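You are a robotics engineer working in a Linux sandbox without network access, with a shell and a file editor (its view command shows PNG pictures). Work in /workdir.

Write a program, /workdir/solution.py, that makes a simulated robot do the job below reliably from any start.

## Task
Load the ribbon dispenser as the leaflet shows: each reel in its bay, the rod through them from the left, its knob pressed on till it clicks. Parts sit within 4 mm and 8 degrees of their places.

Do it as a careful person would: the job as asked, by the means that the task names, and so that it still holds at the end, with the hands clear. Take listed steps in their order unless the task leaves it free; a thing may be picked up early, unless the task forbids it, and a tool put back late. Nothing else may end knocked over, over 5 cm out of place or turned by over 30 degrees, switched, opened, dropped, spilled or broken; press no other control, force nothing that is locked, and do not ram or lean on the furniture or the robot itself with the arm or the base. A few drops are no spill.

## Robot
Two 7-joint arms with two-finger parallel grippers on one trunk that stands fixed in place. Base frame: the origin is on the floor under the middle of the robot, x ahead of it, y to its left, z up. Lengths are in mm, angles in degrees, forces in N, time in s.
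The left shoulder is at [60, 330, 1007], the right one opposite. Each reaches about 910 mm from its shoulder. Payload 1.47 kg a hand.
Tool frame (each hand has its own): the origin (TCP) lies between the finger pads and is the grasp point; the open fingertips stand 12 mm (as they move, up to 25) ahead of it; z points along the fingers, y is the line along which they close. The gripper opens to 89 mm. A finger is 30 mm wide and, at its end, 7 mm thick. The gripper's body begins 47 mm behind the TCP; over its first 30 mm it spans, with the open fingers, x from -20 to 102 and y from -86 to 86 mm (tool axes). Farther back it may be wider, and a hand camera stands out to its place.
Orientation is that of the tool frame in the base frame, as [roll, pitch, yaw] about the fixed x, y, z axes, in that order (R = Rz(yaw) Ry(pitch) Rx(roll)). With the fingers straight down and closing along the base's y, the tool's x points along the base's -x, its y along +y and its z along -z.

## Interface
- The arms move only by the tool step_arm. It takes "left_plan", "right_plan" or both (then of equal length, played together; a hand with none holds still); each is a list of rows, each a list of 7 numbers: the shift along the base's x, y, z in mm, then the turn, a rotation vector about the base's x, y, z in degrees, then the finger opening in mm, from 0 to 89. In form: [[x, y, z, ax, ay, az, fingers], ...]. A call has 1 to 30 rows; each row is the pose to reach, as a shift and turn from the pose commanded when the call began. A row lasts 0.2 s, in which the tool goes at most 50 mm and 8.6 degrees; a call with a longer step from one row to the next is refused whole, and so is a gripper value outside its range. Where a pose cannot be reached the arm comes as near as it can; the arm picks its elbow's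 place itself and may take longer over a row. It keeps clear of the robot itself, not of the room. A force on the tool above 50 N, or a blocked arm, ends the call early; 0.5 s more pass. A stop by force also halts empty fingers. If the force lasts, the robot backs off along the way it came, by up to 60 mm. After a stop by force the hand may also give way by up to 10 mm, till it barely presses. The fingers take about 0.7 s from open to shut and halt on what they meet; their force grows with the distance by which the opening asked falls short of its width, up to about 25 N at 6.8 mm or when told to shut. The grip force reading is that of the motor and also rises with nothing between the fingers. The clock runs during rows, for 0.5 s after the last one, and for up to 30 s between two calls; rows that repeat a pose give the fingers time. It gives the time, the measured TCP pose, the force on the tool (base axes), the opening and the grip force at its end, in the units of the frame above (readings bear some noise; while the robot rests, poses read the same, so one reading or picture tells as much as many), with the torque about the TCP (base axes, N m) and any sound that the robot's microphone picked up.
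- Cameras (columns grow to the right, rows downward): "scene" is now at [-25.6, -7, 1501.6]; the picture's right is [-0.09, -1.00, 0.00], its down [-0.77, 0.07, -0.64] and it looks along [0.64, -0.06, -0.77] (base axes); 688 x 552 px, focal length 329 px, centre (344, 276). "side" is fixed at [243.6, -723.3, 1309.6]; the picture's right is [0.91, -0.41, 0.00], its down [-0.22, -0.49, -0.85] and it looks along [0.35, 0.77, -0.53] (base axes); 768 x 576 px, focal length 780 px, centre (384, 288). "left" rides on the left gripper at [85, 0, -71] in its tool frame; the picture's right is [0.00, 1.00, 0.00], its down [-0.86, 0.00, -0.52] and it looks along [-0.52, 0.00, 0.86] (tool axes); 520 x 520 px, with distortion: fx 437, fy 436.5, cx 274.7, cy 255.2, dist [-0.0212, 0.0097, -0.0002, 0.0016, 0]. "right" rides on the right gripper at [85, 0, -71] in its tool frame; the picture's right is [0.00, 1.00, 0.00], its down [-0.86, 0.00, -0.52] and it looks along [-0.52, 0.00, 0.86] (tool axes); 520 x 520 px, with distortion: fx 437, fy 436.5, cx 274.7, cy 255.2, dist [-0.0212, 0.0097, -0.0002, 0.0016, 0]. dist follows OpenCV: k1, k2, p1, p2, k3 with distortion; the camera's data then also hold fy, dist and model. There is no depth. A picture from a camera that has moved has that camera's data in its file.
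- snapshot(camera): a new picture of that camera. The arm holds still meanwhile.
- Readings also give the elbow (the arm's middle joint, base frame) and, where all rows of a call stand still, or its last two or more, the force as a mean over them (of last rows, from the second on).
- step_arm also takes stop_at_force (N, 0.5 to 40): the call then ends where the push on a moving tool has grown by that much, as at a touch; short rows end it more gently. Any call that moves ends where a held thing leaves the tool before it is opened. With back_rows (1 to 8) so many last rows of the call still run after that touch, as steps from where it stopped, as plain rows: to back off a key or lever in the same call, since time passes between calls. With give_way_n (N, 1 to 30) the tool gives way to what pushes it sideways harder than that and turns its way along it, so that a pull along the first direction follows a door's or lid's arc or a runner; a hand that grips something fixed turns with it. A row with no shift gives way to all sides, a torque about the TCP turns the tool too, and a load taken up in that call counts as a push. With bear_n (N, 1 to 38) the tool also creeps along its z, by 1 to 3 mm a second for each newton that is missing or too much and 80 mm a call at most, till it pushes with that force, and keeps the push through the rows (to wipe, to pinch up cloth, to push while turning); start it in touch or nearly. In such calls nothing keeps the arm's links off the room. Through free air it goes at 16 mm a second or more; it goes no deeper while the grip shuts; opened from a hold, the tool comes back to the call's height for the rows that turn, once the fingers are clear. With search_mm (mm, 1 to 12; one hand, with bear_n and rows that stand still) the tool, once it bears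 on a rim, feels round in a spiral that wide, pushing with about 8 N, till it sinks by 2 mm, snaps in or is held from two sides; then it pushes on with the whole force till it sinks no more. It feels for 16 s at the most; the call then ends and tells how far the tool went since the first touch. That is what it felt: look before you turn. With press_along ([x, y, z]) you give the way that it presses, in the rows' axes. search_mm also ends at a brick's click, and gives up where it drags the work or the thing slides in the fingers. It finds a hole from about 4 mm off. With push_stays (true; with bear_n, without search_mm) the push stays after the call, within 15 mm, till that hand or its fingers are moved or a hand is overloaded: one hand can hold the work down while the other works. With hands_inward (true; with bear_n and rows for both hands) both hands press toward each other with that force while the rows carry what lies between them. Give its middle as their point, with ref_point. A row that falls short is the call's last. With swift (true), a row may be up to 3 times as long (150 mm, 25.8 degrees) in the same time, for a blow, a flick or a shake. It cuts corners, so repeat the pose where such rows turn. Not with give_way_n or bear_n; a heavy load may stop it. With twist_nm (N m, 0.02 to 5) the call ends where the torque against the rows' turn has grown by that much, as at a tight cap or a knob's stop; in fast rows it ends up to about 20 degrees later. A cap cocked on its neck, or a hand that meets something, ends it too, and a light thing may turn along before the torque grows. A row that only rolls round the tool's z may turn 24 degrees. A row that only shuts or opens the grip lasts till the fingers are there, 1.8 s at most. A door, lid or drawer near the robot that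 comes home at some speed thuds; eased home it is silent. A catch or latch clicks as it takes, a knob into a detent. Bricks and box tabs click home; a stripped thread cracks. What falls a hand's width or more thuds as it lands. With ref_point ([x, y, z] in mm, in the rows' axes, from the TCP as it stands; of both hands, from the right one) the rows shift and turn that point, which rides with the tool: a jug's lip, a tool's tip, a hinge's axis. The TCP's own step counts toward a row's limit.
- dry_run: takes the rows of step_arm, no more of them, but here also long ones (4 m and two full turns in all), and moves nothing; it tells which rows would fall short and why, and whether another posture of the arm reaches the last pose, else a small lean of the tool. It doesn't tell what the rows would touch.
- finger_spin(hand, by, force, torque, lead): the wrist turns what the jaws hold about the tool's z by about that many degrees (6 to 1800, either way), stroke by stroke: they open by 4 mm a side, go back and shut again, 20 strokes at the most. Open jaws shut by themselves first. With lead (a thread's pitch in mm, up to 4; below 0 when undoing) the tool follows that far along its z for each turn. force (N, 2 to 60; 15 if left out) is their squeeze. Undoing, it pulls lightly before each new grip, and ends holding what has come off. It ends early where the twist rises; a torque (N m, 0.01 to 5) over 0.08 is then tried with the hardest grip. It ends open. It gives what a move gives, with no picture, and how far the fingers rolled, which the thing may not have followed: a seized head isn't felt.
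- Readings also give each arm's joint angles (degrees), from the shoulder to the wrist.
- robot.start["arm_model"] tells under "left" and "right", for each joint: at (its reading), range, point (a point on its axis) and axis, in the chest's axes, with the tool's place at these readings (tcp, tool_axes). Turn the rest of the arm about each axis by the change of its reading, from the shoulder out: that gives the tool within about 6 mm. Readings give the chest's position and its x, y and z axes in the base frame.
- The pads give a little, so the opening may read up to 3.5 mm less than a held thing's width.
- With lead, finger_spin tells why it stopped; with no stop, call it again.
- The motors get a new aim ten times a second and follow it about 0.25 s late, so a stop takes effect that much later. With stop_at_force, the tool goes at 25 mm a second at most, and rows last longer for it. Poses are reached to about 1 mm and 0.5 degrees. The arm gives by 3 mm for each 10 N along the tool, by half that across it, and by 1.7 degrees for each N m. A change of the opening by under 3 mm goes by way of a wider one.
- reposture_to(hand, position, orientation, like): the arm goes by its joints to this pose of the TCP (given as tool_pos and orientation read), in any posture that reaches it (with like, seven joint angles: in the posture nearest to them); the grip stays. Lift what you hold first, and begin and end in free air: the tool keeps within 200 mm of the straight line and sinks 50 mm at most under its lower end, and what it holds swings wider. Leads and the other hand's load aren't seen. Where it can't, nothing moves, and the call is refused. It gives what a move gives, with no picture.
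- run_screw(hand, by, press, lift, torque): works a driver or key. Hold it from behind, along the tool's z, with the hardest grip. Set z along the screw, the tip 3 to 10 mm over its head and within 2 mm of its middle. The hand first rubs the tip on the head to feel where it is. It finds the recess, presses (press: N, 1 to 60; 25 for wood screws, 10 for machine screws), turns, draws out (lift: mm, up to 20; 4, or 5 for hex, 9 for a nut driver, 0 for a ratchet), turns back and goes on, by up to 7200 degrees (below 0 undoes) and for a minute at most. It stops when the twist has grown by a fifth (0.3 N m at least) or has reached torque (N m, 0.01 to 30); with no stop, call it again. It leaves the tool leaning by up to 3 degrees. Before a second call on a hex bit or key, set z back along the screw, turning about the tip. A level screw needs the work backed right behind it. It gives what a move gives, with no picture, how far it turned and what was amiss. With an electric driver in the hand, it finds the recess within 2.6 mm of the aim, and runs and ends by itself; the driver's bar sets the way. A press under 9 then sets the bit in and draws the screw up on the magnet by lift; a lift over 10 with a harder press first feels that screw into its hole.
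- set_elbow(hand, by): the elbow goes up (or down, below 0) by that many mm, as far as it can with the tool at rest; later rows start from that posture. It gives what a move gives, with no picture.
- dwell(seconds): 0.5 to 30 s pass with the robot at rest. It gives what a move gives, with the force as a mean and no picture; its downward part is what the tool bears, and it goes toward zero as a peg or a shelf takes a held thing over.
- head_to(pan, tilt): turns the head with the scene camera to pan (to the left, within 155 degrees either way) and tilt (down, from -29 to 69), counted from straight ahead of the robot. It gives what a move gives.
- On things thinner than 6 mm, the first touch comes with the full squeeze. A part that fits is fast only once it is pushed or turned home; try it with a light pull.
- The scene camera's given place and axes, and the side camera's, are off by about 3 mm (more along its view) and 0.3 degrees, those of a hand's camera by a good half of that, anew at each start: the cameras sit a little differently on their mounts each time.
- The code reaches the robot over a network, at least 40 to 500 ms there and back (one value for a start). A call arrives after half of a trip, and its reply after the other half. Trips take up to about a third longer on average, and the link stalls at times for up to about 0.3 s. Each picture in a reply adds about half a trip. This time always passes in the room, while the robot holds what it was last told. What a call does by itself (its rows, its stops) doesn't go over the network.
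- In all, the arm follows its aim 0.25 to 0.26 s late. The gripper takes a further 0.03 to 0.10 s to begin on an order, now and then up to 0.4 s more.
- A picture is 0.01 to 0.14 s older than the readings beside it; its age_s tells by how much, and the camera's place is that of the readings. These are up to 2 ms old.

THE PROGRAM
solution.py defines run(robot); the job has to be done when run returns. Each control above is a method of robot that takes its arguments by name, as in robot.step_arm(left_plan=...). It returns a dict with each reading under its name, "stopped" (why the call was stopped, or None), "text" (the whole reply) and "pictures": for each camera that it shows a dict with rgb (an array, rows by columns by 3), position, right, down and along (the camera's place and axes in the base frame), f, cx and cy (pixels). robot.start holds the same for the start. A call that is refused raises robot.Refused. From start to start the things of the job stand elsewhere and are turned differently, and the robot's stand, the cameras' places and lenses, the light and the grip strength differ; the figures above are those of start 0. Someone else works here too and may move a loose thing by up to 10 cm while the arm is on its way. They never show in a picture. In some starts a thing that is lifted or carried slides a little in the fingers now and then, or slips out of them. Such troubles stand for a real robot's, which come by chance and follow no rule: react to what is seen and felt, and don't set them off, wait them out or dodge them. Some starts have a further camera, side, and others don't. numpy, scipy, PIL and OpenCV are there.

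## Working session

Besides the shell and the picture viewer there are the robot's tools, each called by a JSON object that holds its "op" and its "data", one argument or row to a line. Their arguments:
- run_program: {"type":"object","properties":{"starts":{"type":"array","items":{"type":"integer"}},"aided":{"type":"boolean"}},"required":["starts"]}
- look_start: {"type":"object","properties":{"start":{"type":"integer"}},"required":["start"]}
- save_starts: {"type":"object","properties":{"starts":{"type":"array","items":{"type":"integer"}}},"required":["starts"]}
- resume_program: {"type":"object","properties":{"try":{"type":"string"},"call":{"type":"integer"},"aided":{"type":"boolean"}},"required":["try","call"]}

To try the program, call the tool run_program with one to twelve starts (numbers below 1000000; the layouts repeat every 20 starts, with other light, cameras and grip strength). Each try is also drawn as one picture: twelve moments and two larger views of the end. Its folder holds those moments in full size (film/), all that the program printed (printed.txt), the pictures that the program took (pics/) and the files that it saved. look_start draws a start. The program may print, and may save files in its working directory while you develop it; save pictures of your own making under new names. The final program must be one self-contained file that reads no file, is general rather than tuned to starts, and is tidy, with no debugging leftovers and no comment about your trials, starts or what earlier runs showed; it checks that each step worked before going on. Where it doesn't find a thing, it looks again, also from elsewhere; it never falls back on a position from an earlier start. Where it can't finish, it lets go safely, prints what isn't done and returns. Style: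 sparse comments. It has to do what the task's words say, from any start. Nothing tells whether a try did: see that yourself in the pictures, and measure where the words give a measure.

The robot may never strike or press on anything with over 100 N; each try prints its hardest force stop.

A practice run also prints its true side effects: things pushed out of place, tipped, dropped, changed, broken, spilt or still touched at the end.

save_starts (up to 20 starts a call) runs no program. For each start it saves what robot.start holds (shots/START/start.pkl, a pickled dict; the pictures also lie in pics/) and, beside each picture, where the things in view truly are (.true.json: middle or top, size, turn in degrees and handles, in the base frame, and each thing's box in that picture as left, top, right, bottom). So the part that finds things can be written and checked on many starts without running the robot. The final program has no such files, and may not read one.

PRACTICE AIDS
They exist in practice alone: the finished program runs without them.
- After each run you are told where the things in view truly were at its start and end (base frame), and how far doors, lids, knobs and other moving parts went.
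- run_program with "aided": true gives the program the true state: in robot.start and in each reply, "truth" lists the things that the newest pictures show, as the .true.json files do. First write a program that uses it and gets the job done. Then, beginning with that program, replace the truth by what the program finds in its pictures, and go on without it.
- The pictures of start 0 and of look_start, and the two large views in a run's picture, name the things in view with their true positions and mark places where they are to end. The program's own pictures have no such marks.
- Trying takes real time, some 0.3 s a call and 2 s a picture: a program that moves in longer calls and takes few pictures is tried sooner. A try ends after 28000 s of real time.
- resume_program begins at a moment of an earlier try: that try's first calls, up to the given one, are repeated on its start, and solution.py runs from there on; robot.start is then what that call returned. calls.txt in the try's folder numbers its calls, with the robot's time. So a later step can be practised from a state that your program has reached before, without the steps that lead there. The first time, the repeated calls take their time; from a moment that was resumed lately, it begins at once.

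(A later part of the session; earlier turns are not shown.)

{"op": "run_program", "data": {
  "starts": [9000,9001,9002,9003,9004,9005,9006,9007,9008,9009]
}}

```text
start 9000: the program ran to its end; ended at 555 s after 275 calls; force stops 0; side effects: none; picture: runs/053_start9000/film.png
truly, at the start (base frame, mm): ribbon dispenser stand middle [578.0, -90.0, 774.0], turned -67.0 degrees; satin ribbon reel middle [588.0, -284.0, 777.0], turned -146.0 degrees; satin ribbon reel middle [531.0, -323.0, 777.0], turned -146.0 degrees; satin ribbon reel middle [635.0, -252.0, 777.0], turned -146.0 degrees; dispenser rod middle [549.0, 133.0, 766.0], turned -70.0 degrees; rod knob middle [592.0, 78.0, 764.0], turned 75.0 degrees; spool cradle middle [578.0, -291.0, 752.0], turned 34.0 degrees; rod rest middle [575.0, 123.0, 753.0], turned -103.0 degrees; letter peg middle [420.0, 380.0, 767.0], turned -90.0 degrees; letter peg middle [475.0, 380.0, 767.0], turned -90.0 degrees; letter rack middle [475.0, 380.0, 750.0], turned -90.0 degrees; letter peg middle [530.0, 380.0, 767.0], turned -90.0 degrees
truly, at the end (base frame, mm): ribbon dispenser stand middle [554.0, -93.0, 774.0], turned -90.0 degrees; satin ribbon reel middle [554.0, -59.0, 789.0], turned 0.0 degrees; satin ribbon reel middle [554.0, -89.0, 789.0], turned 0.0 degrees; satin ribbon reel middle [553.0, -124.0, 789.0], turned 0.0 degrees; dispenser rod middle [554.0, -89.0, 791.0], turned 0.0 degrees; rod knob middle [554.0, -161.0, 791.0], turned 178.0 degrees; letter peg middle [420.0, 380.0, 767.0], turned -90.0 degrees; letter peg middle [475.0, 380.0, 767.0], turned -90.0 degrees; letter rack middle [475.0, 380.0, 750.0], turned -90.0 degrees; letter peg middle [530.0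, 380.0, 767.0], turned -90.0 degrees; peg holder middle [475.0, 565.0, 758.0], turned -90.0 degrees; stamp handle middle [575.0, 565.0, 790.0], turned -90.0 degrees; handle rest middle [575.0, 565.0, 749.0], turned -90.0 degrees; spool cradle middle [577.0, -290.0, 752.0], turned 34.0 degrees; letter peg middle [420.0, 750.0, 767.0], turned -90.0 degrees; letter peg middle [475.0, 750.0, 767.0], turned -90.0 degrees
The dispenser is loaded.

start 9001: the program ran to its end; ended at 700 s after 372 calls; force stops 0; side effects: none; picture: runs/053_start9001/film.png
truly, at the start (base frame, mm): ribbon dispenser stand middle [538.0, 12.0, 774.0], turned 77.0 degrees; satin ribbon reel middle [536.0, -290.0, 777.0], turned -169.0 degrees; satin ribbon reel middle [468.0, -303.0, 777.0], turned -169.0 degrees; satin ribbon reel middle [592.0, -279.0, 777.0], turned -169.0 degrees; dispenser rod middle [476.0, 249.0, 766.0], turned -60.0 degrees; rod knob middle [528.0, 202.0, 764.0], turned 85.0 degrees; rod rest middle [504.0, 244.0, 753.0], turned -93.0 degrees; spool cradle middle [524.0, -292.0, 752.0], turned 11.0 degrees; letter peg middle [425.0, 480.0, 767.0], turned -90.0 degrees; letter peg middle [370.0, 480.0, 767.0], turned -90.0 degrees; letter peg middle [480.0, 480.0, 767.0], turned -90.0 degrees; letter rack middle [425.0, 480.0, 750.0], turned -90.0 degrees; leaflet middle [734.0, 26.0, 873.0], turned -87.0 degrees
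truly, at the end (base frame, mm): ribbon dispenser stand middle [530.0, -51.0, 774.0], turned -90.0 degrees; satin ribbon reel middle [530.0, -18.0, 789.0], turned 0.0 degrees; satin ribbon reel middle [530.0, -48.0, 789.0], turned 0.0 degrees; satin ribbon reel middle [530.0, -83.0, 789.0], turned -180.0 degrees; dispenser rod middle [530.0, -46.0, 791.0], turned 0.0 degrees; rod knob middle [530.0, -118.0, 791.0], turned 180.0 degrees; letter peg middle [370.0, 480.0, 767.0], turned -90.0 degrees; letter peg middle [425.0, 480.0, 767.0], turned -90.0 degrees; letter rack middle [425.0, 480.0, 750.0], turned -90.0 degrees; letter peg middle [480.0, 480.0, 767.0], turned -90.0 degrees; spool cradle middle [524.0, -291.0, 752.0], turned 11.0 degrees; peg holder middle [425.0, 665.0, 758.0], turned -90.0 degrees; rod rest middle [504.0, 244.0, 753.0], turned -93.0 degrees; stamp handle middle [525.0, 665.0, 790.0], turned -90.0 degrees; handle rest middle [525.0, 665.0, 749.0], turned -90.0 degrees
While loading the red reel: the red reel slipped out of the fingers.
While loading the red reel: the red reel lay too close to the stand.
While loading the purple reel: the purple reel slipped out of the fingers.
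The dispenser is loaded.

start 9002: the program ran to its end; ended at 568 s after 313 calls; force stops 0; side effects: none; picture: runs/053_start9002/film.png
truly, at the start (base frame, mm): ribbon dispenser stand middle [617.0, 5.0, 774.0], turned -74.0 degrees; satin ribbon reel middle [596.0, -266.0, 777.0], turned 157.0 degrees; satin ribbon reel middle [533.0, -239.0, 777.0], turned 157.0 degrees; satin ribbon reel middle [648.0, -289.0, 777.0], turned 157.0 degrees; dispenser rod middle [555.0, 210.0, 766.0], turned -67.0 degrees; rod knob middle [600.0, 156.0, 764.0], turned 78.0 degrees; rod rest middle [582.0, 201.0, 753.0], turned -100.0 degrees; letter peg middle [420.0, 480.0, 767.0], turned -90.0 degrees; letter peg middle [475.0, 480.0, 767.0], turned -90.0 degrees; letter peg middle [530.0, 480.0, 767.0], turned -90.0 degrees; letter rack middle [475.0, 480.0, 750.0], turned -90.0 degrees; leaflet middle [794.0, -45.0, 873.0], turned -90.0 degrees
truly, at the end (base frame, mm): ribbon dispenser stand middle [617.0, 2.0, 774.0], turned -74.0 degrees; satin ribbon reel middle [608.0, 34.0, 789.0], turned -164.0 degrees; satin ribbon reel middle [616.0, 5.0, 789.0], turned -164.0 degrees; satin ribbon reel middle [626.0, -28.0, 789.0], turned -164.0 degrees; dispenser rod middle [616.0, 5.0, 791.0], turned -164.0 degrees; rod knob middle [636.0, -64.0, 791.0], turned 16.0 degrees; letter peg middle [420.0, 480.0, 767.0], turned -90.0 degrees; letter peg middle [475.0, 480.0, 767.0], turned -90.0 degrees; letter rack middle [475.0, 480.0, 750.0], turned -90.0 degrees; letter peg middle [530.0, 480.0, 767.0], turned -90.0 degrees; peg holder middle [475.0, 665.0, 758.0], turned -90.0 degrees; spool cradle middle [585.0, -261.0, 752.0], turned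 -23.0 degrees; stamp handle middle [575.0, 665.0, 790.0], turned -90.0 degrees; handle rest middle [575.0, 665.0, 749.0], turned -90.0 degrees; rod rest middle [582.0, 201.0, 753.0], turned -100.0 degrees
The dispenser is loaded.

start 9003: the program ran to its end; ended at 677 s after 377 calls; force stops 0; side effects: none; picture: runs/053_start9003/film.png
truly, at the start (base frame, mm): ribbon dispenser stand middle [702.0, 37.0, 774.0], turned 73.0 degrees; satin ribbon reel middle [679.0, -148.0, 777.0], turned -180.0 degrees; satin ribbon reel middle [610.0, -148.0, 777.0], turned -180.0 degrees; satin ribbon reel middle [736.0, -148.0, 777.0], turned -180.0 degrees; dispenser rod middle [667.0, 273.0, 766.0], turned -35.0 degrees; rod knob middle [734.0, 252.0, 764.0], turned 110.0 degrees; rod rest middle [694.0, 281.0, 753.0], turned -68.0 degrees; letter peg middle [520.0, 530.0, 767.0], turned -90.0 degrees; spool cradle middle [667.0, -148.0, 752.0], turned 0.0 degrees; letter peg middle [575.0, 530.0, 767.0], turned -90.0 degrees; letter rack middle [575.0, 530.0, 750.0], turned -90.0 degrees; letter peg middle [630.0, 530.0, 767.0], turned -90.0 degrees
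truly, at the end (base frame, mm): ribbon dispenser stand middle [658.0, 0.0, 774.0], turned -90.0 degrees; satin ribbon reel middle [658.0, 34.0, 789.0], turned 0.0 degrees; satin ribbon reel middle [658.0, 4.0, 789.0], turned 0.0 degrees; satin ribbon reel middle [659.0, -31.0, 789.0], turned 0.0 degrees; dispenser rod middle [659.0, 5.0, 791.0], turned 0.0 degrees; rod knob middle [659.0, -66.0, 791.0], turned 1.0 degrees; letter peg middle [520.0, 530.0, 767.0], turned -90.0 degrees; letter peg middle [575.0, 530.0, 767.0], turned -90.0 degrees; letter rack middle [575.0, 530.0, 750.0], turned -90.0 degrees; letter peg middle [630.0, 530.0, 767.0], turned -90.0 degrees
While setting the stand: the stand slipped out of the fingers.
The dispenser is loaded.

start 9004: the program ran to its end; ended at 566 s after 301 calls; force stops 0; side effects: none; picture: runs/053_start9004/film.png
truly, at the start (base frame, mm): ribbon dispenser stand middle [637.0, -80.0, 774.0], turned -31.0 degrees; satin ribbon reel middle [632.0, -266.0, 777.0], turned 176.0 degrees; satin ribbon reel middle [563.0, -261.0, 777.0], turned 176.0 degrees; satin ribbon reel middle [689.0, -269.0, 777.0], turned 176.0 degrees; dispenser rod middle [622.0, 261.0, 766.0], turned -67.0 degrees; rod knob middle [668.0, 208.0, 764.0], turned 77.0 degrees; peg holder middle [525.0, 665.0, 758.0], turned -90.0 degrees; stamp handle middle [625.0, 665.0, 790.0], turned -90.0 degrees; letter peg middle [470.0, 480.0, 767.0], turned -90.0 degrees; letter peg middle [470.0, 850.0, 767.0], turned -90.0 degrees; letter peg middle [525.0, 480.0, 767.0], turned -90.0 degrees; letter peg middle [525.0, 850.0, 767.0], turned -90.0 degrees; handle rest middle [625.0, 665.0, 749.0], turned -90.0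 degrees; letter peg middle [580.0, 480.0, 767.0], turned -90.0 degrees; letter rack middle [525.0, 480.0, 750.0], turned -90.0 degrees; letter peg middle [580.0, 850.0, 767.0], turned -90.0 degrees
truly, at the end (base frame, mm): ribbon dispenser stand middle [619.0, -3.0, 774.0], turned -90.0 degrees; satin ribbon reel middle [618.0, 30.0, 789.0], turned -180.0 degrees; satin ribbon reel middle [619.0, 0.0, 789.0], turned -180.0 degrees; satin ribbon reel middle [619.0, -34.0, 789.0], turned -180.0 degrees; dispenser rod middle [618.0, 0.0, 791.0], turned -180.0 degrees; rod knob middle [619.0, -72.0, 791.0], turned 0.0 degrees; letter peg middle [470.0, 480.0, 767.0], turned -90.0 degrees; letter peg middle [525.0, 480.0, 767.0], turned -90.0 degrees; letter rack middle [525.0, 480.0, 750.0], turned -90.0 degrees; letter peg middle [580.0, 480.0, 767.0], turned -90.0 degrees; peg holder middle [525.0, 665.0, 758.0], turned -90.0 degrees; spool cradle middle [620.0, -266.0, 752.0], turned -4.0 degrees; stamp handle middle [625.0, 665.0, 790.0], turned -90.0 degrees; rod rest middle [649.0, 253.0, 753.0], turned -100.0 degrees
The dispenser is loaded.

start 9005: the program ran to its end; ended at 1387 s after 529 calls; force stops 0; side effects: dispenser rod on the floor; picture: runs/053_start9005/film.png
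truly, at the start (base frame, mm): ribbon dispenser stand middle [628.0, -166.0, 774.0], turned -122.0 degrees; satin ribbon reel middle [652.0, -305.0, 777.0], turned -180.0 degrees; satin ribbon reel middle [583.0, -305.0, 777.0], turned -180.0 degrees; satin ribbon reel middle [709.0, -305.0, 777.0], turned -180.0 degrees; dispenser rod middle [593.0, 96.0, 766.0], turned -46.0 degrees; rod knob middle [655.0, 63.0, 764.0], turned 99.0 degrees; rod rest middle [621.0, 98.0, 753.0], turned -78.0 degrees; spool cradle middle [640.0, -305.0, 752.0], turned 0.0 degrees
truly, at the end (base frame, mm): ribbon dispenser stand middle [559.0, -81.0, 774.0], turned -90.0 degrees; satin ribbon reel middle [558.0, -46.0, 788.0], turned -180.0 degrees; satin ribbon reel middle [558.0, -77.0, 789.0], turned -180.0 degrees; satin ribbon reel middle [559.0, -112.0, 788.0], turned 0.0 degrees; dispenser rod middle [266.0, 160.0, 8.0], turned -5.0 degrees; rod knob middle [655.0, 63.0, 764.0], turned 3.0 degrees; letter peg middle [470.0, 430.0, 767.0], turned -90.0 degrees; letter peg middle [525.0, 430.0, 767.0], turned -90.0 degrees; letter rack middle [525.0, 430.0, 750.0], turned -90.0 degrees; letter peg middle [580.0, 430.0, 767.0], turned -90.0 degrees; peg holder middle [525.0, 615.0, 758.0], turned -90.0 degrees; stamp handle middle [625.0, 615.0, 790.0], turned -90.0 degrees; spool cradle middle [640.0, -306.0, 752.0], turned 0.0 degrees; handle rest middle [625.0, 615.0, 749.0], turned -90.0 degrees
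While setting the stand: the stand is not where it was.
While loading the pink reel: the pink reel slipped out of the fingers.
While loading the pink reel: the pink reel lay too close to the stand.
While loading the pink reel: the fingers met something at the pink reel.
While loading the purple reel: the purple reel slipped out of the fingers.
While threading the rod: the rod slipped out of the fingers.
While threading the rod: the rod was not found.
While threading the rod: the rod was not found.
While threading the rod: no hand can grip the rod.
While threading the rod: the rod was not found.
Stopped, since the rod was not found. Not done: threading the rod, pressing the knob on.

start 9006: the program ran to its end; ended at 770 s after 378 calls; force stops 0; side effects: none; picture: runs/053_start9006/film.png
truly, at the start (base frame, mm): ribbon dispenser stand middle [639.0, -53.0, 774.0], turned 54.0 degrees; satin ribbon reel middle [636.0, -210.0, 777.0], turned -169.0 degrees; satin ribbon reel middle [569.0, -224.0, 777.0], turned -169.0 degrees; satin ribbon reel middle [692.0, -199.0, 777.0], turned -169.0 degrees; dispenser rod middle [601.0, 211.0, 766.0], turned -73.0 degrees; rod knob middle [641.0, 153.0, 764.0], turned 72.0 degrees; spool cradle middle [625.0, -213.0, 752.0], turned 11.0 degrees; rod rest middle [627.0, 200.0, 753.0], turned -106.0 degrees; letter peg middle [470.0, 430.0, 767.0], turned -90.0 degrees; leaflet middle [844.0, -95.0, 873.0], turned -90.0 degrees; letter peg middle [525.0, 430.0, 767.0], turned -90.0 degrees; letter rack middle [525.0, 430.0, 750.0], turned -90.0 degrees; letter peg middle [580.0, 430.0, 767.0], turned -90.0 degrees
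truly, at the end (base frame, mm): ribbon dispenser stand middle [605.0, -23.0, 774.0], turned -90.0 degrees; satin ribbon reel middle [605.0, 11.0, 789.0], turned 180.0 degrees; satin ribbon reel middle [605.0, -19.0, 789.0], turned 180.0 degrees; satin ribbon reel middle [605.0, -54.0, 789.0], turned 0.0 degrees; dispenser rod middle [605.0, -20.0, 791.0], turned 180.0 degrees; rod knob middle [605.0, -91.0, 791.0], turned 180.0 degrees; letter peg middle [470.0, 430.0, 767.0], turned -90.0 degrees; letter peg middle [525.0, 430.0, 767.0], turned -90.0 degrees; letter rack middle [525.0, 430.0, 750.0], turned -90.0 degrees; letter peg middle [580.0, 430.0, 767.0], turned -90.0 degrees; peg holder middle [525.0, 615.0, 758.0], turned -90.0 degrees; stamp handle middle [625.0, 615.0, 790.0], turned -90.0 degrees; handle rest middle [625.0, 615.0, 749.0], turned -90.0 degrees; spool cradle middle [625.0, -213.0, 752.0], turned 11.0 degrees
While pressing the knob on: the knob slipped out of the fingers.
While pressing the knob on: the knob slipped out of the fingers.
The dispenser is loaded.

start 9007: the program ran to its end; ended at 535 s after 291 calls; force stops 0; side effects: none; picture: runs/053_start9007/film.png
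truly, at the start (base frame, mm): ribbon dispenser stand middle [550.0, -21.0, 774.0], turned -172.0 degrees; satin ribbon reel middle [550.0, -319.0, 777.0], turned -179.0 degrees; satin ribbon reel middle [481.0, -321.0, 777.0], turned -179.0 degrees; satin ribbon reel middle [607.0, -318.0, 777.0], turned -179.0 degrees; dispenser rod middle [488.0, 196.0, 766.0], turned -73.0 degrees; rod knob middle [528.0, 138.0, 764.0], turned 71.0 degrees; spool cradle middle [538.0, -320.0, 752.0], turned 1.0 degrees; rod rest middle [514.0, 184.0, 753.0], turned -106.0 degrees; leaflet middle [744.0, -95.0, 873.0], turned -90.0 degrees; letter peg middle [370.0, 430.0, 767.0], turned -90.0 degrees; letter peg middle [425.0, 430.0, 767.0], turned -90.0 degrees
truly, at the end (base frame, mm): ribbon dispenser stand middle [539.0, -55.0, 774.0], turned -90.0 degrees; satin ribbon reel middle [539.0, -21.0, 789.0], turned -3.0 degrees; satin ribbon reel middle [539.0, -52.0, 789.0], turned -3.0 degrees; satin ribbon reel middle [538.0, -86.0, 789.0], turned -3.0 degrees; dispenser rod middle [539.0, -52.0, 791.0], turned -1.0 degrees; rod knob middle [538.0, -123.0, 791.0], turned -1.0 degrees; letter peg middle [370.0, 430.0, 767.0], turned -90.0 degrees; letter peg middle [425.0, 430.0, 767.0], turned -90.0 degrees; letter rack middle [425.0, 430.0, 750.0], turned -90.0 degrees; letter peg middle [480.0, 430.0, 767.0], turned -90.0 degrees; peg holder middle [425.0, 615.0, 758.0], turned -90.0 degrees; stamp handle middle [525.0, 615.0, 790.0], turned -90.0 degrees; spool cradle middle [538.0, -319.0, 752.0], turned 1.0 degrees; handle rest middle [525.0, 615.0, 749.0], turned -90.0 degrees; rod rest middle [515.0, 184.0, 753.0], turned -106.0 degrees
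The dispenser is loaded.

start 9008: the program ran to its end; ended at 668 s after 312 calls; force stops 0; side effects: none; picture: runs/053_start9008/film.png
truly, at the start (base frame, mm): ribbon dispenser stand middle [612.0, -64.0, 774.0], turned 166.0 degrees; satin ribbon reel middle [697.0, -242.0, 777.0], turned 174.0 degrees; satin ribbon reel middle [628.0, -235.0, 777.0], turned 174.0 degrees; satin ribbon reel middle [754.0, -248.0, 777.0], turned 174.0 degrees; dispenser rod middle [602.0, 211.0, 766.0], turned -70.0 degrees; rod knob middle [645.0, 156.0, 764.0], turned 75.0 degrees; rod rest middle [628.0, 202.0, 753.0], turned -102.0 degrees; letter peg middle [470.0, 480.0, 767.0], turned -90.0 degrees; letter peg middle [525.0, 480.0, 767.0], turned -90.0 degrees; letter rack middle [525.0, 480.0, 750.0], turned -90.0 degrees
truly, at the end (base frame, mm): ribbon dispenser stand middle [605.0, -18.0, 774.0], turned -90.0 degrees; satin ribbon reel middle [605.0, 17.0, 789.0], turned -180.0 degrees; satin ribbon reel middle [605.0, -13.0, 789.0], turned -180.0 degrees; satin ribbon reel middle [605.0, -48.0, 789.0], turned -180.0 degrees; dispenser rod middle [605.0, -13.0, 791.0], turned -180.0 degrees; rod knob middle [605.0, -85.0, 791.0], turned 0.0 degrees; letter peg middle [470.0, 480.0, 767.0], turned -90.0 degrees; letter peg middle [525.0, 480.0, 767.0], turned -90.0 degrees; letter rack middle [525.0, 480.0, 750.0], turned -90.0 degrees; letter peg middle [580.0, 480.0, 767.0], turned -90.0 degrees; peg holder middle [525.0, 665.0, 758.0], turned -90.0 degrees; stamp handle middle [625.0, 665.0, 790.0], turned -90.0 degrees
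The dispenser is loaded.

start 9009: the program ran to its end; ended at 563 s after 310 calls; force stops 0; side effects: none; picture: runs/053_start9009/film.png
truly, at the start (base frame, mm): ribbon dispenser stand middle [596.0, -70.0, 774.0], turned -5.0 degrees; satin ribbon reel middle [600.0, -243.0, 777.0], turned -176.0 degrees; satin ribbon reel middle [531.0, -248.0, 777.0], turned -176.0 degrees; satin ribbon reel middle [657.0, -239.0, 777.0], turned -176.0 degrees; dispenser rod middle [577.0, 221.0, 766.0], turned -55.0 degrees; rod knob middle [633.0, 178.0, 764.0], turned 89.0 degrees; spool cradle middle [588.0, -244.0, 752.0], turned 4.0 degrees; rod rest middle [606.0, 218.0, 753.0], turned -88.0 degrees; leaflet middle [794.0, -45.0, 873.0], turned -90.0 degrees
truly, at the end (base frame, mm): ribbon dispenser stand middle [582.0, -57.0, 774.0], turned -90.0 degrees; satin ribbon reel middle [582.0, -23.0, 789.0], turned 0.0 degrees; satin ribbon reel middle [582.0, -54.0, 789.0], turned 0.0 degrees; satin ribbon reel middle [582.0, -88.0, 789.0], turned 0.0 degrees; dispenser rod middle [583.0, -54.0, 791.0], turned 0.0 degrees; rod knob middle [583.0, -125.0, 791.0], turned 0.0 degrees; letter peg middle [420.0, 480.0, 767.0], turned -90.0 degrees; letter peg middle [475.0, 480.0, 767.0], turned -90.0 degrees; letter rack middle [475.0, 480.0, 750.0], turned -90.0 degrees; letter peg middle [530.0, 480.0, 767.0], turned -90.0 degrees; peg holder middle [475.0, 665.0, 758.0], turned -90.0 degrees; stamp handle middle [575.0, 665.0, 790.0], turned -90.0 degrees; spool cradle middle [588.0, -243.0, 752.0], turned 4.0 degrees; handle rest middle [575.0, 665.0, 749.0], turned -90.0 degrees; rod rest middle [605.0, 218.0, 753.0], turned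 -88.0 degrees
The dispenser is loaded.
```

View /workdir/runs/053_start9005/film.png

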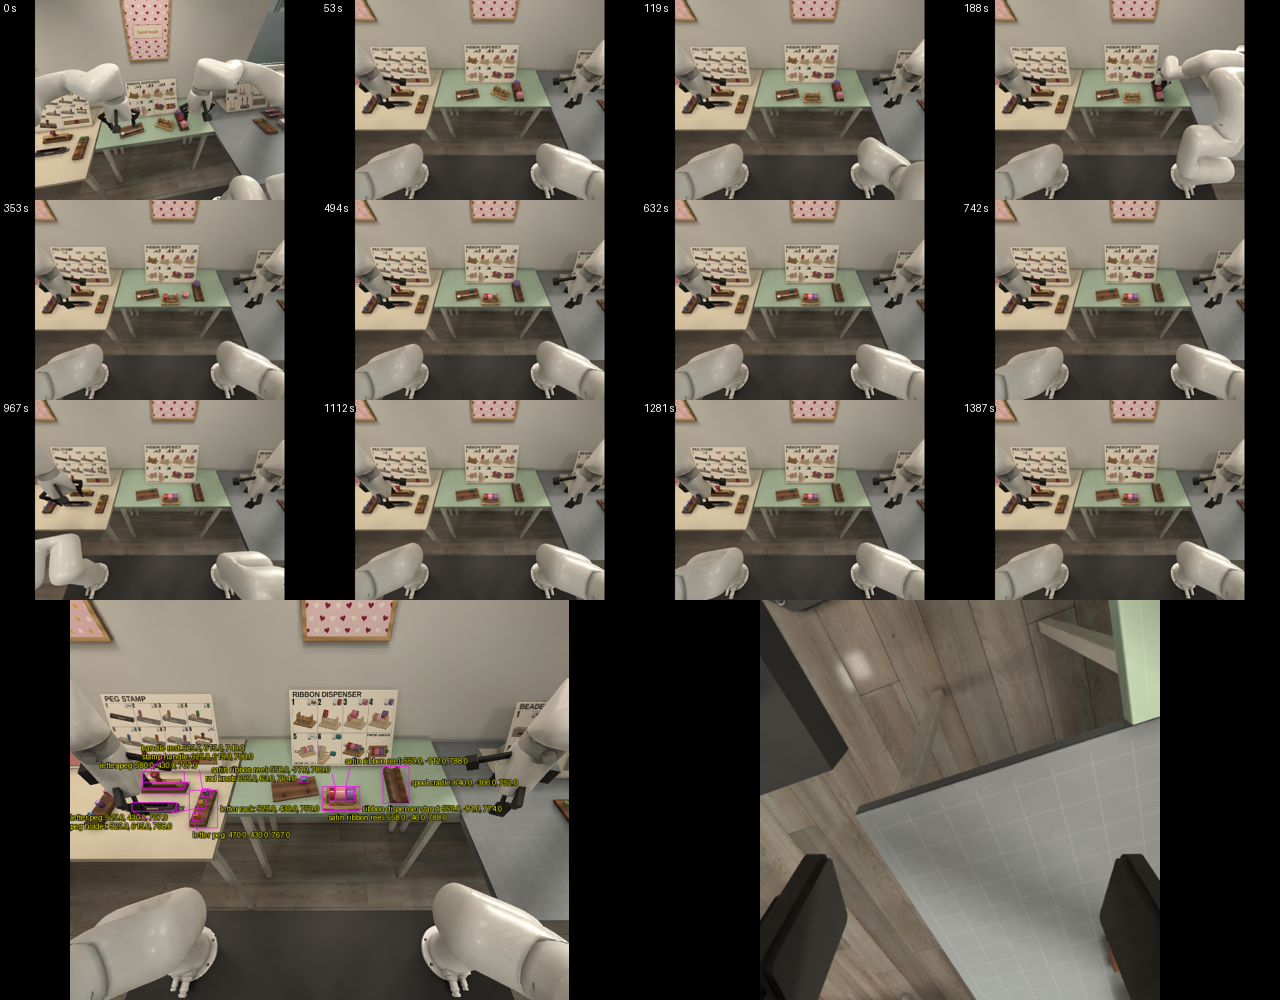

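```bash
cd /workdir; grep -n "left the tool" runs/053_start9005/calls.txt | cut -c1-260; ls runs/053_start9005/pics | grep png | tr '\n' ' '; sed -n 1,5p runs/053_start9005/calls.txt | cut -c1-250; cat dev/m.py
```

```text
000_left.png 000_right.png 000_scene.png 000_side.png 001_left.png 002_right.png 008_scene.png 010_scene.png 014_right.png 018_right.png 022_right.png 029_scene.png 033_right.png 040_right.png 044_right.png 048_scene.png 052_right.png 072_left.png 076_left.png 080_left.png 086_scene.png 088_scene.png 091_right.png 095_right.png 106_right.png 110_right.png 127_right.png 130_scene.png 133_right.png 137_right.png 153_right.png 156_scene.png 159_right.png 162_right.png 166_right.png 182_right.png 186_scene.png 189_right.png 193_right.png 203_right.png 207_scene.png 210_right.png 216_right.png 228_right.png 232_right.png 246_right.png 249_scene.png 252_right.png 255_right.png 270_right.png 273_scene.png 276_right.png 279_right.png 283_right.png 293_right.png 297_right.png 312_right.png 315_scene.png 317_scene.png 320_left.png 324_left.png 340_right.png 343_scene.png 346_left.png 349_scene.png 352_right.png 357_left.png 361_scene.png 364_right.png 368_left.png 372_left.png 375_left.png 381_right.png 385_left.png 389_left.png 392_left.png 399_right.png 404_right.png 407_scene.png 410_left.png 413_scene.png 417_right.png 422_left.png 425_scene.png 428_right.png 433_left.png 437_left.png 440_left.png 446_right.png 451_left.png 454_left.png 458_left.png 464_right.png 470_right.png 475_scene.png 479_left.png 483_scene.png 486_right.png 490_left.png 493_scene.png 497_right.png 502_left.png 505_left.png 510_right.png 517_left.png 525_right.png 530_scene.png 532_scene.png 536_right.png 541_left.png 544_scene.png 547_right.png 552_left.png 556_left.png 561_right.png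 567_left.png 571_left.png 576_right.png 1 0.3 s snapshot
2 1.0 s snapshot
3 3.7 s reposture_to
4 6.7 s reposture_to
5 8.3 s head_to
import sys,glob,cv2,numpy as np
d=glob.glob(f'/workdir/runs/{sys.argv[1]}')[0]
ims=[]
for p in sys.argv[2:]:
    f=sorted(glob.glob(d+'/'+p+'*'))
    f=[x for x in f if x.endswith(('png','jpg'))]
    if not f: print('no',p); continue
    im=cv2.imread(f[0]); s=520/im.shape[0]; im=cv2.resize(im,None,fx=s,fy=s,interpolation=cv2.INTER_AREA)[:520,:690]
    cv2.putText(im,f[0].split('/')[-1],(5,15),0,.5,(255,255,255),1); ims.append(im)
w=max(i.shape[1] for i in ims); c=3 if w<=520 and len(ims)!=4 else 2; c=min(c,len(ims)); r=(len(ims)+c-1)//c
S=np.zeros((520*r,w*c,3),np.uint8)
for k,i in enumerate(ims): S[520*(k//c):520*(k//c)+i.shape[0],w*(k%c):w*(k%c)+i.shape[1]]=i
cv2.imwrite('/workdir/v/a.png',S)
```

```bash
cd /workdir; awk '$2>630 && $2<720' runs/053_start9005/calls.txt | cut -c1-220; python dev/m.py 053_start9005 pics/320 pics/324 pics/340 pics/346 pics/357 pics/368
```

```text
276 631.6 s dwell
277 632.1 s snapshot
278 636.9 s step_arm
279 638.3 s dwell
280 638.8 s snapshot
281 645.8 s step_arm
282 647.4 s step_arm
283 648.9 s dwell
284 649.4 s snapshot
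285 651.2 s step_arm
286 654.0 s step_arm
287 656.1 s step_arm
288 657.6 s step_arm
289 660.1 s dwell
290 661.8 s step_arm
291 663.9 s step_arm
292 665.8 s step_arm
293 667.3 s step_arm
294 668.9 s step_arm
295 670.6 s step_arm
296 675.0 s step_arm
297 679.7 s step_arm
298 681.2 s dwell
299 681.7 s snapshot
300 688.4 s step_arm
301 689.9 s dwell
302 690.3 s snapshot
303 695.0 s step_arm
304 696.5 s dwell
305 696.9 s snapshot
306 703.2 s step_arm
307 704.7 s dwell
308 705.2 s snapshot
309 708.7 s step_arm
310 710.1 s dwell
311 710.6 s snapshot
312 715.9 s step_arm
```

View /workdir/v/a.png

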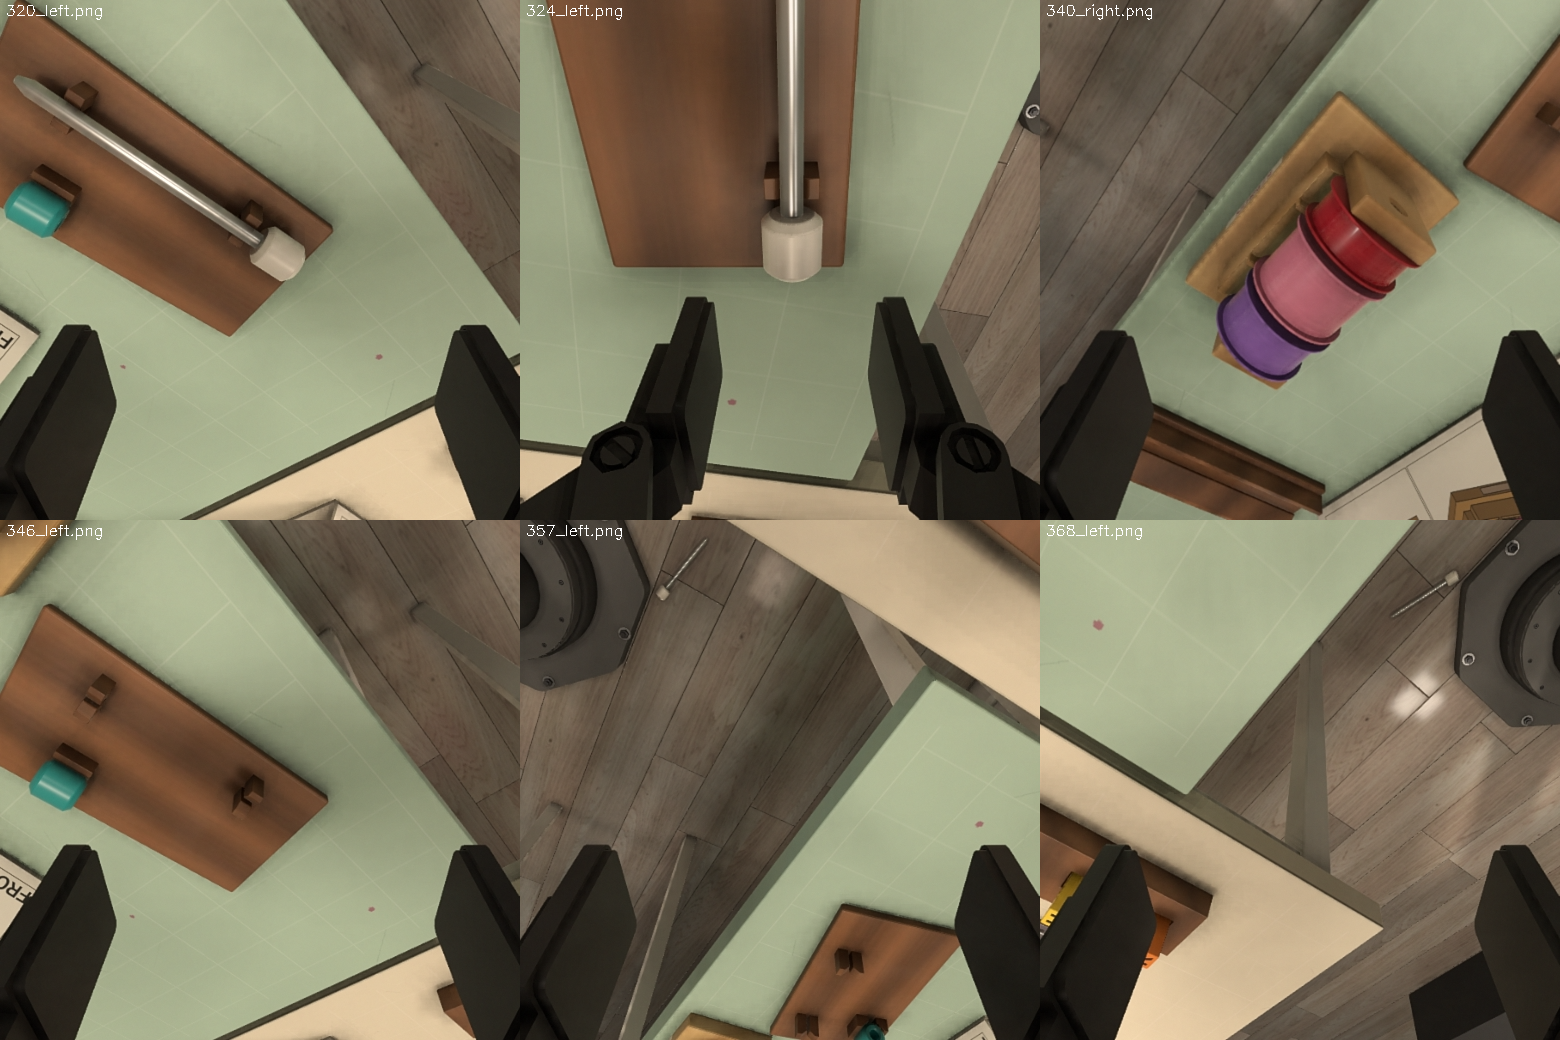

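```bash
cd /workdir; for p in "rod slipped" "knob slipped" "reel slipped" "stand slipped"; do echo "$p: $(cat runs/*/printed.txt | grep -c "While.*$p") in $(grep -l "$p" runs/*/printed.txt | wc -l) tries"; done; ls runs | wc -l; for f in $(grep -l "rod slipped" runs/*/printed.txt); do d=$(dirname $f); echo "$d n=$(grep -c 'rod slipped' $f) log=$(test -f $d/log.txt && echo y) | $(tail -1 $f | cut -c1-60)"; done
```

```text
rod slipped: 71 in 52 tries
knob slipped: 47 in 37 tries
reel slipped: 67 in 56 tries
stand slipped: 16 in 15 tries
316
runs/012_start8 n=1 log=y | Stopped, since no hand can grip the knob. Not done: pressing
runs/013_start15 n=1 log=y | The dispenser is loaded.
runs/013_start4 n=1 log=y | Stopped, since the rod was not found. Not done: threading th
runs/013_start8 n=1 log=y | The dispenser is loaded.
runs/016_start19 n=1 log=y | The dispenser is loaded.
runs/018_start1044 n=2 log=y | Stopped, since the rod was not found. Not done: threading th
runs/019_start1046 n=1 log=y | Stopped, since the red reel holds fast. Not done: loading th
runs/020_start10 n=1 log=y | Stopped, since the rod holds fast. Not done: pressing the kn
runs/020_start11 n=1 log=y | Stopped, since the fingers met something at the rod. Not don
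runs/020_start12 n=2 log=y | The dispenser is loaded.
runs/020_start17 n=1 log=y | Stopped, since the rod holds fast. Not done: pressing the kn
runs/020_start18 n=2 log=y | The dispenser is loaded.
runs/020_start2 n=2 log=y | The dispenser is loaded.
runs/020_start6 n=1 log=y | Stopped, since the fingers met something at the rod. Not don
runs/021_start10 n=1 log=y | The dispenser is loaded.
runs/021_start11 n=1 log=y | The dispenser is loaded.
runs/021_start13 n=1 log=y | The dispenser is loaded.
runs/021_start17 n=2 log=y | The dispenser is loaded.
runs/021_start2 n=1 log=y | The dispenser is loaded.
runs/021_start4 n=2 log=y | Stopped, since the knob was not found. Not done: pressing th
runs/021_start6 n=1 log=y | The dispenser is loaded.
runs/022_start0 n=2 log=y | The dispenser is loaded.
runs/022_start1 n=2 log=y | The dispenser is loaded.
runs/022_start15 n=2 log=y | The dispenser is loaded.
runs/022_start16 n=1 log=y | Stopped, since the rod was not found. Not done: threading th
runs/022_start3 n=2 log=y | The dispenser is loaded.
runs/022_start4 n=1 log=y | The dispenser is loaded.
runs/022_start5 n=2 log=y | The dispenser is loaded.
runs/022_start8 n=2 log=y | The dispenser is loaded.
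runs/022_start9 n=2 log=y | The dispenser is loaded.
runs/024_start2004 n=1 log= | Stopped, since the rod was not found. Not done: threading th
runs/024_start2005 n=2 log= | The dispenser is loaded.
runs/025_start2012 n=1 log= | Stopped, since the rod was not found. Not done: threading th
runs/032_start4005 n=2 log=y | The dispenser is loaded.
runs/032_start4008 n=1 log=y | Stopped, since the rod was not found. Not done: threading th
runs/032_start4011 n=2 log=y | The dispenser is loaded.
runs/033_start5010 n=1 log= | The dispenser is loaded.
runs/033_start5014 n=1 log= | The dispenser is loaded.
runs/038_start1 n=1 log=y | The dispenser is loaded.
runs/038_start10 n=1 log=y | Stopped, since the rod was not found. Not done: threading th
runs/038_start16 n=2 log=y | Stopped, since the rod was not found. Not done: threading th
runs/038_start6 n=1 log=y | The dispenser is loaded.
runs/038_start7 n=1 log=y | The dispenser is loaded.
runs/039_start6004 n=2 log= | The dispenser is loaded.
runs/043_start6010 n=1 log= | Stopped, since the rod was not found. Not done: threading th
runs/043_start6014 n=1 log= | The dispenser is loaded.
runs/043_start6017 n=1 log= | The dispenser is loaded.
runs/044_start7003 n=1 log= | The dispenser is loaded.
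runs/046_start7013 n=2 log=y | Stopped, since the rod was not found. Not done: threading th
runs/048_start8002 n=1 log= | Stopped, since the fingers met something at the rod. Not don
runs/051_start8009 n=1 log=y | The dispenser is loaded.
runs/053_start9005 n=1 log= | Stopped, since the rod was not found. Not done: threading th
```

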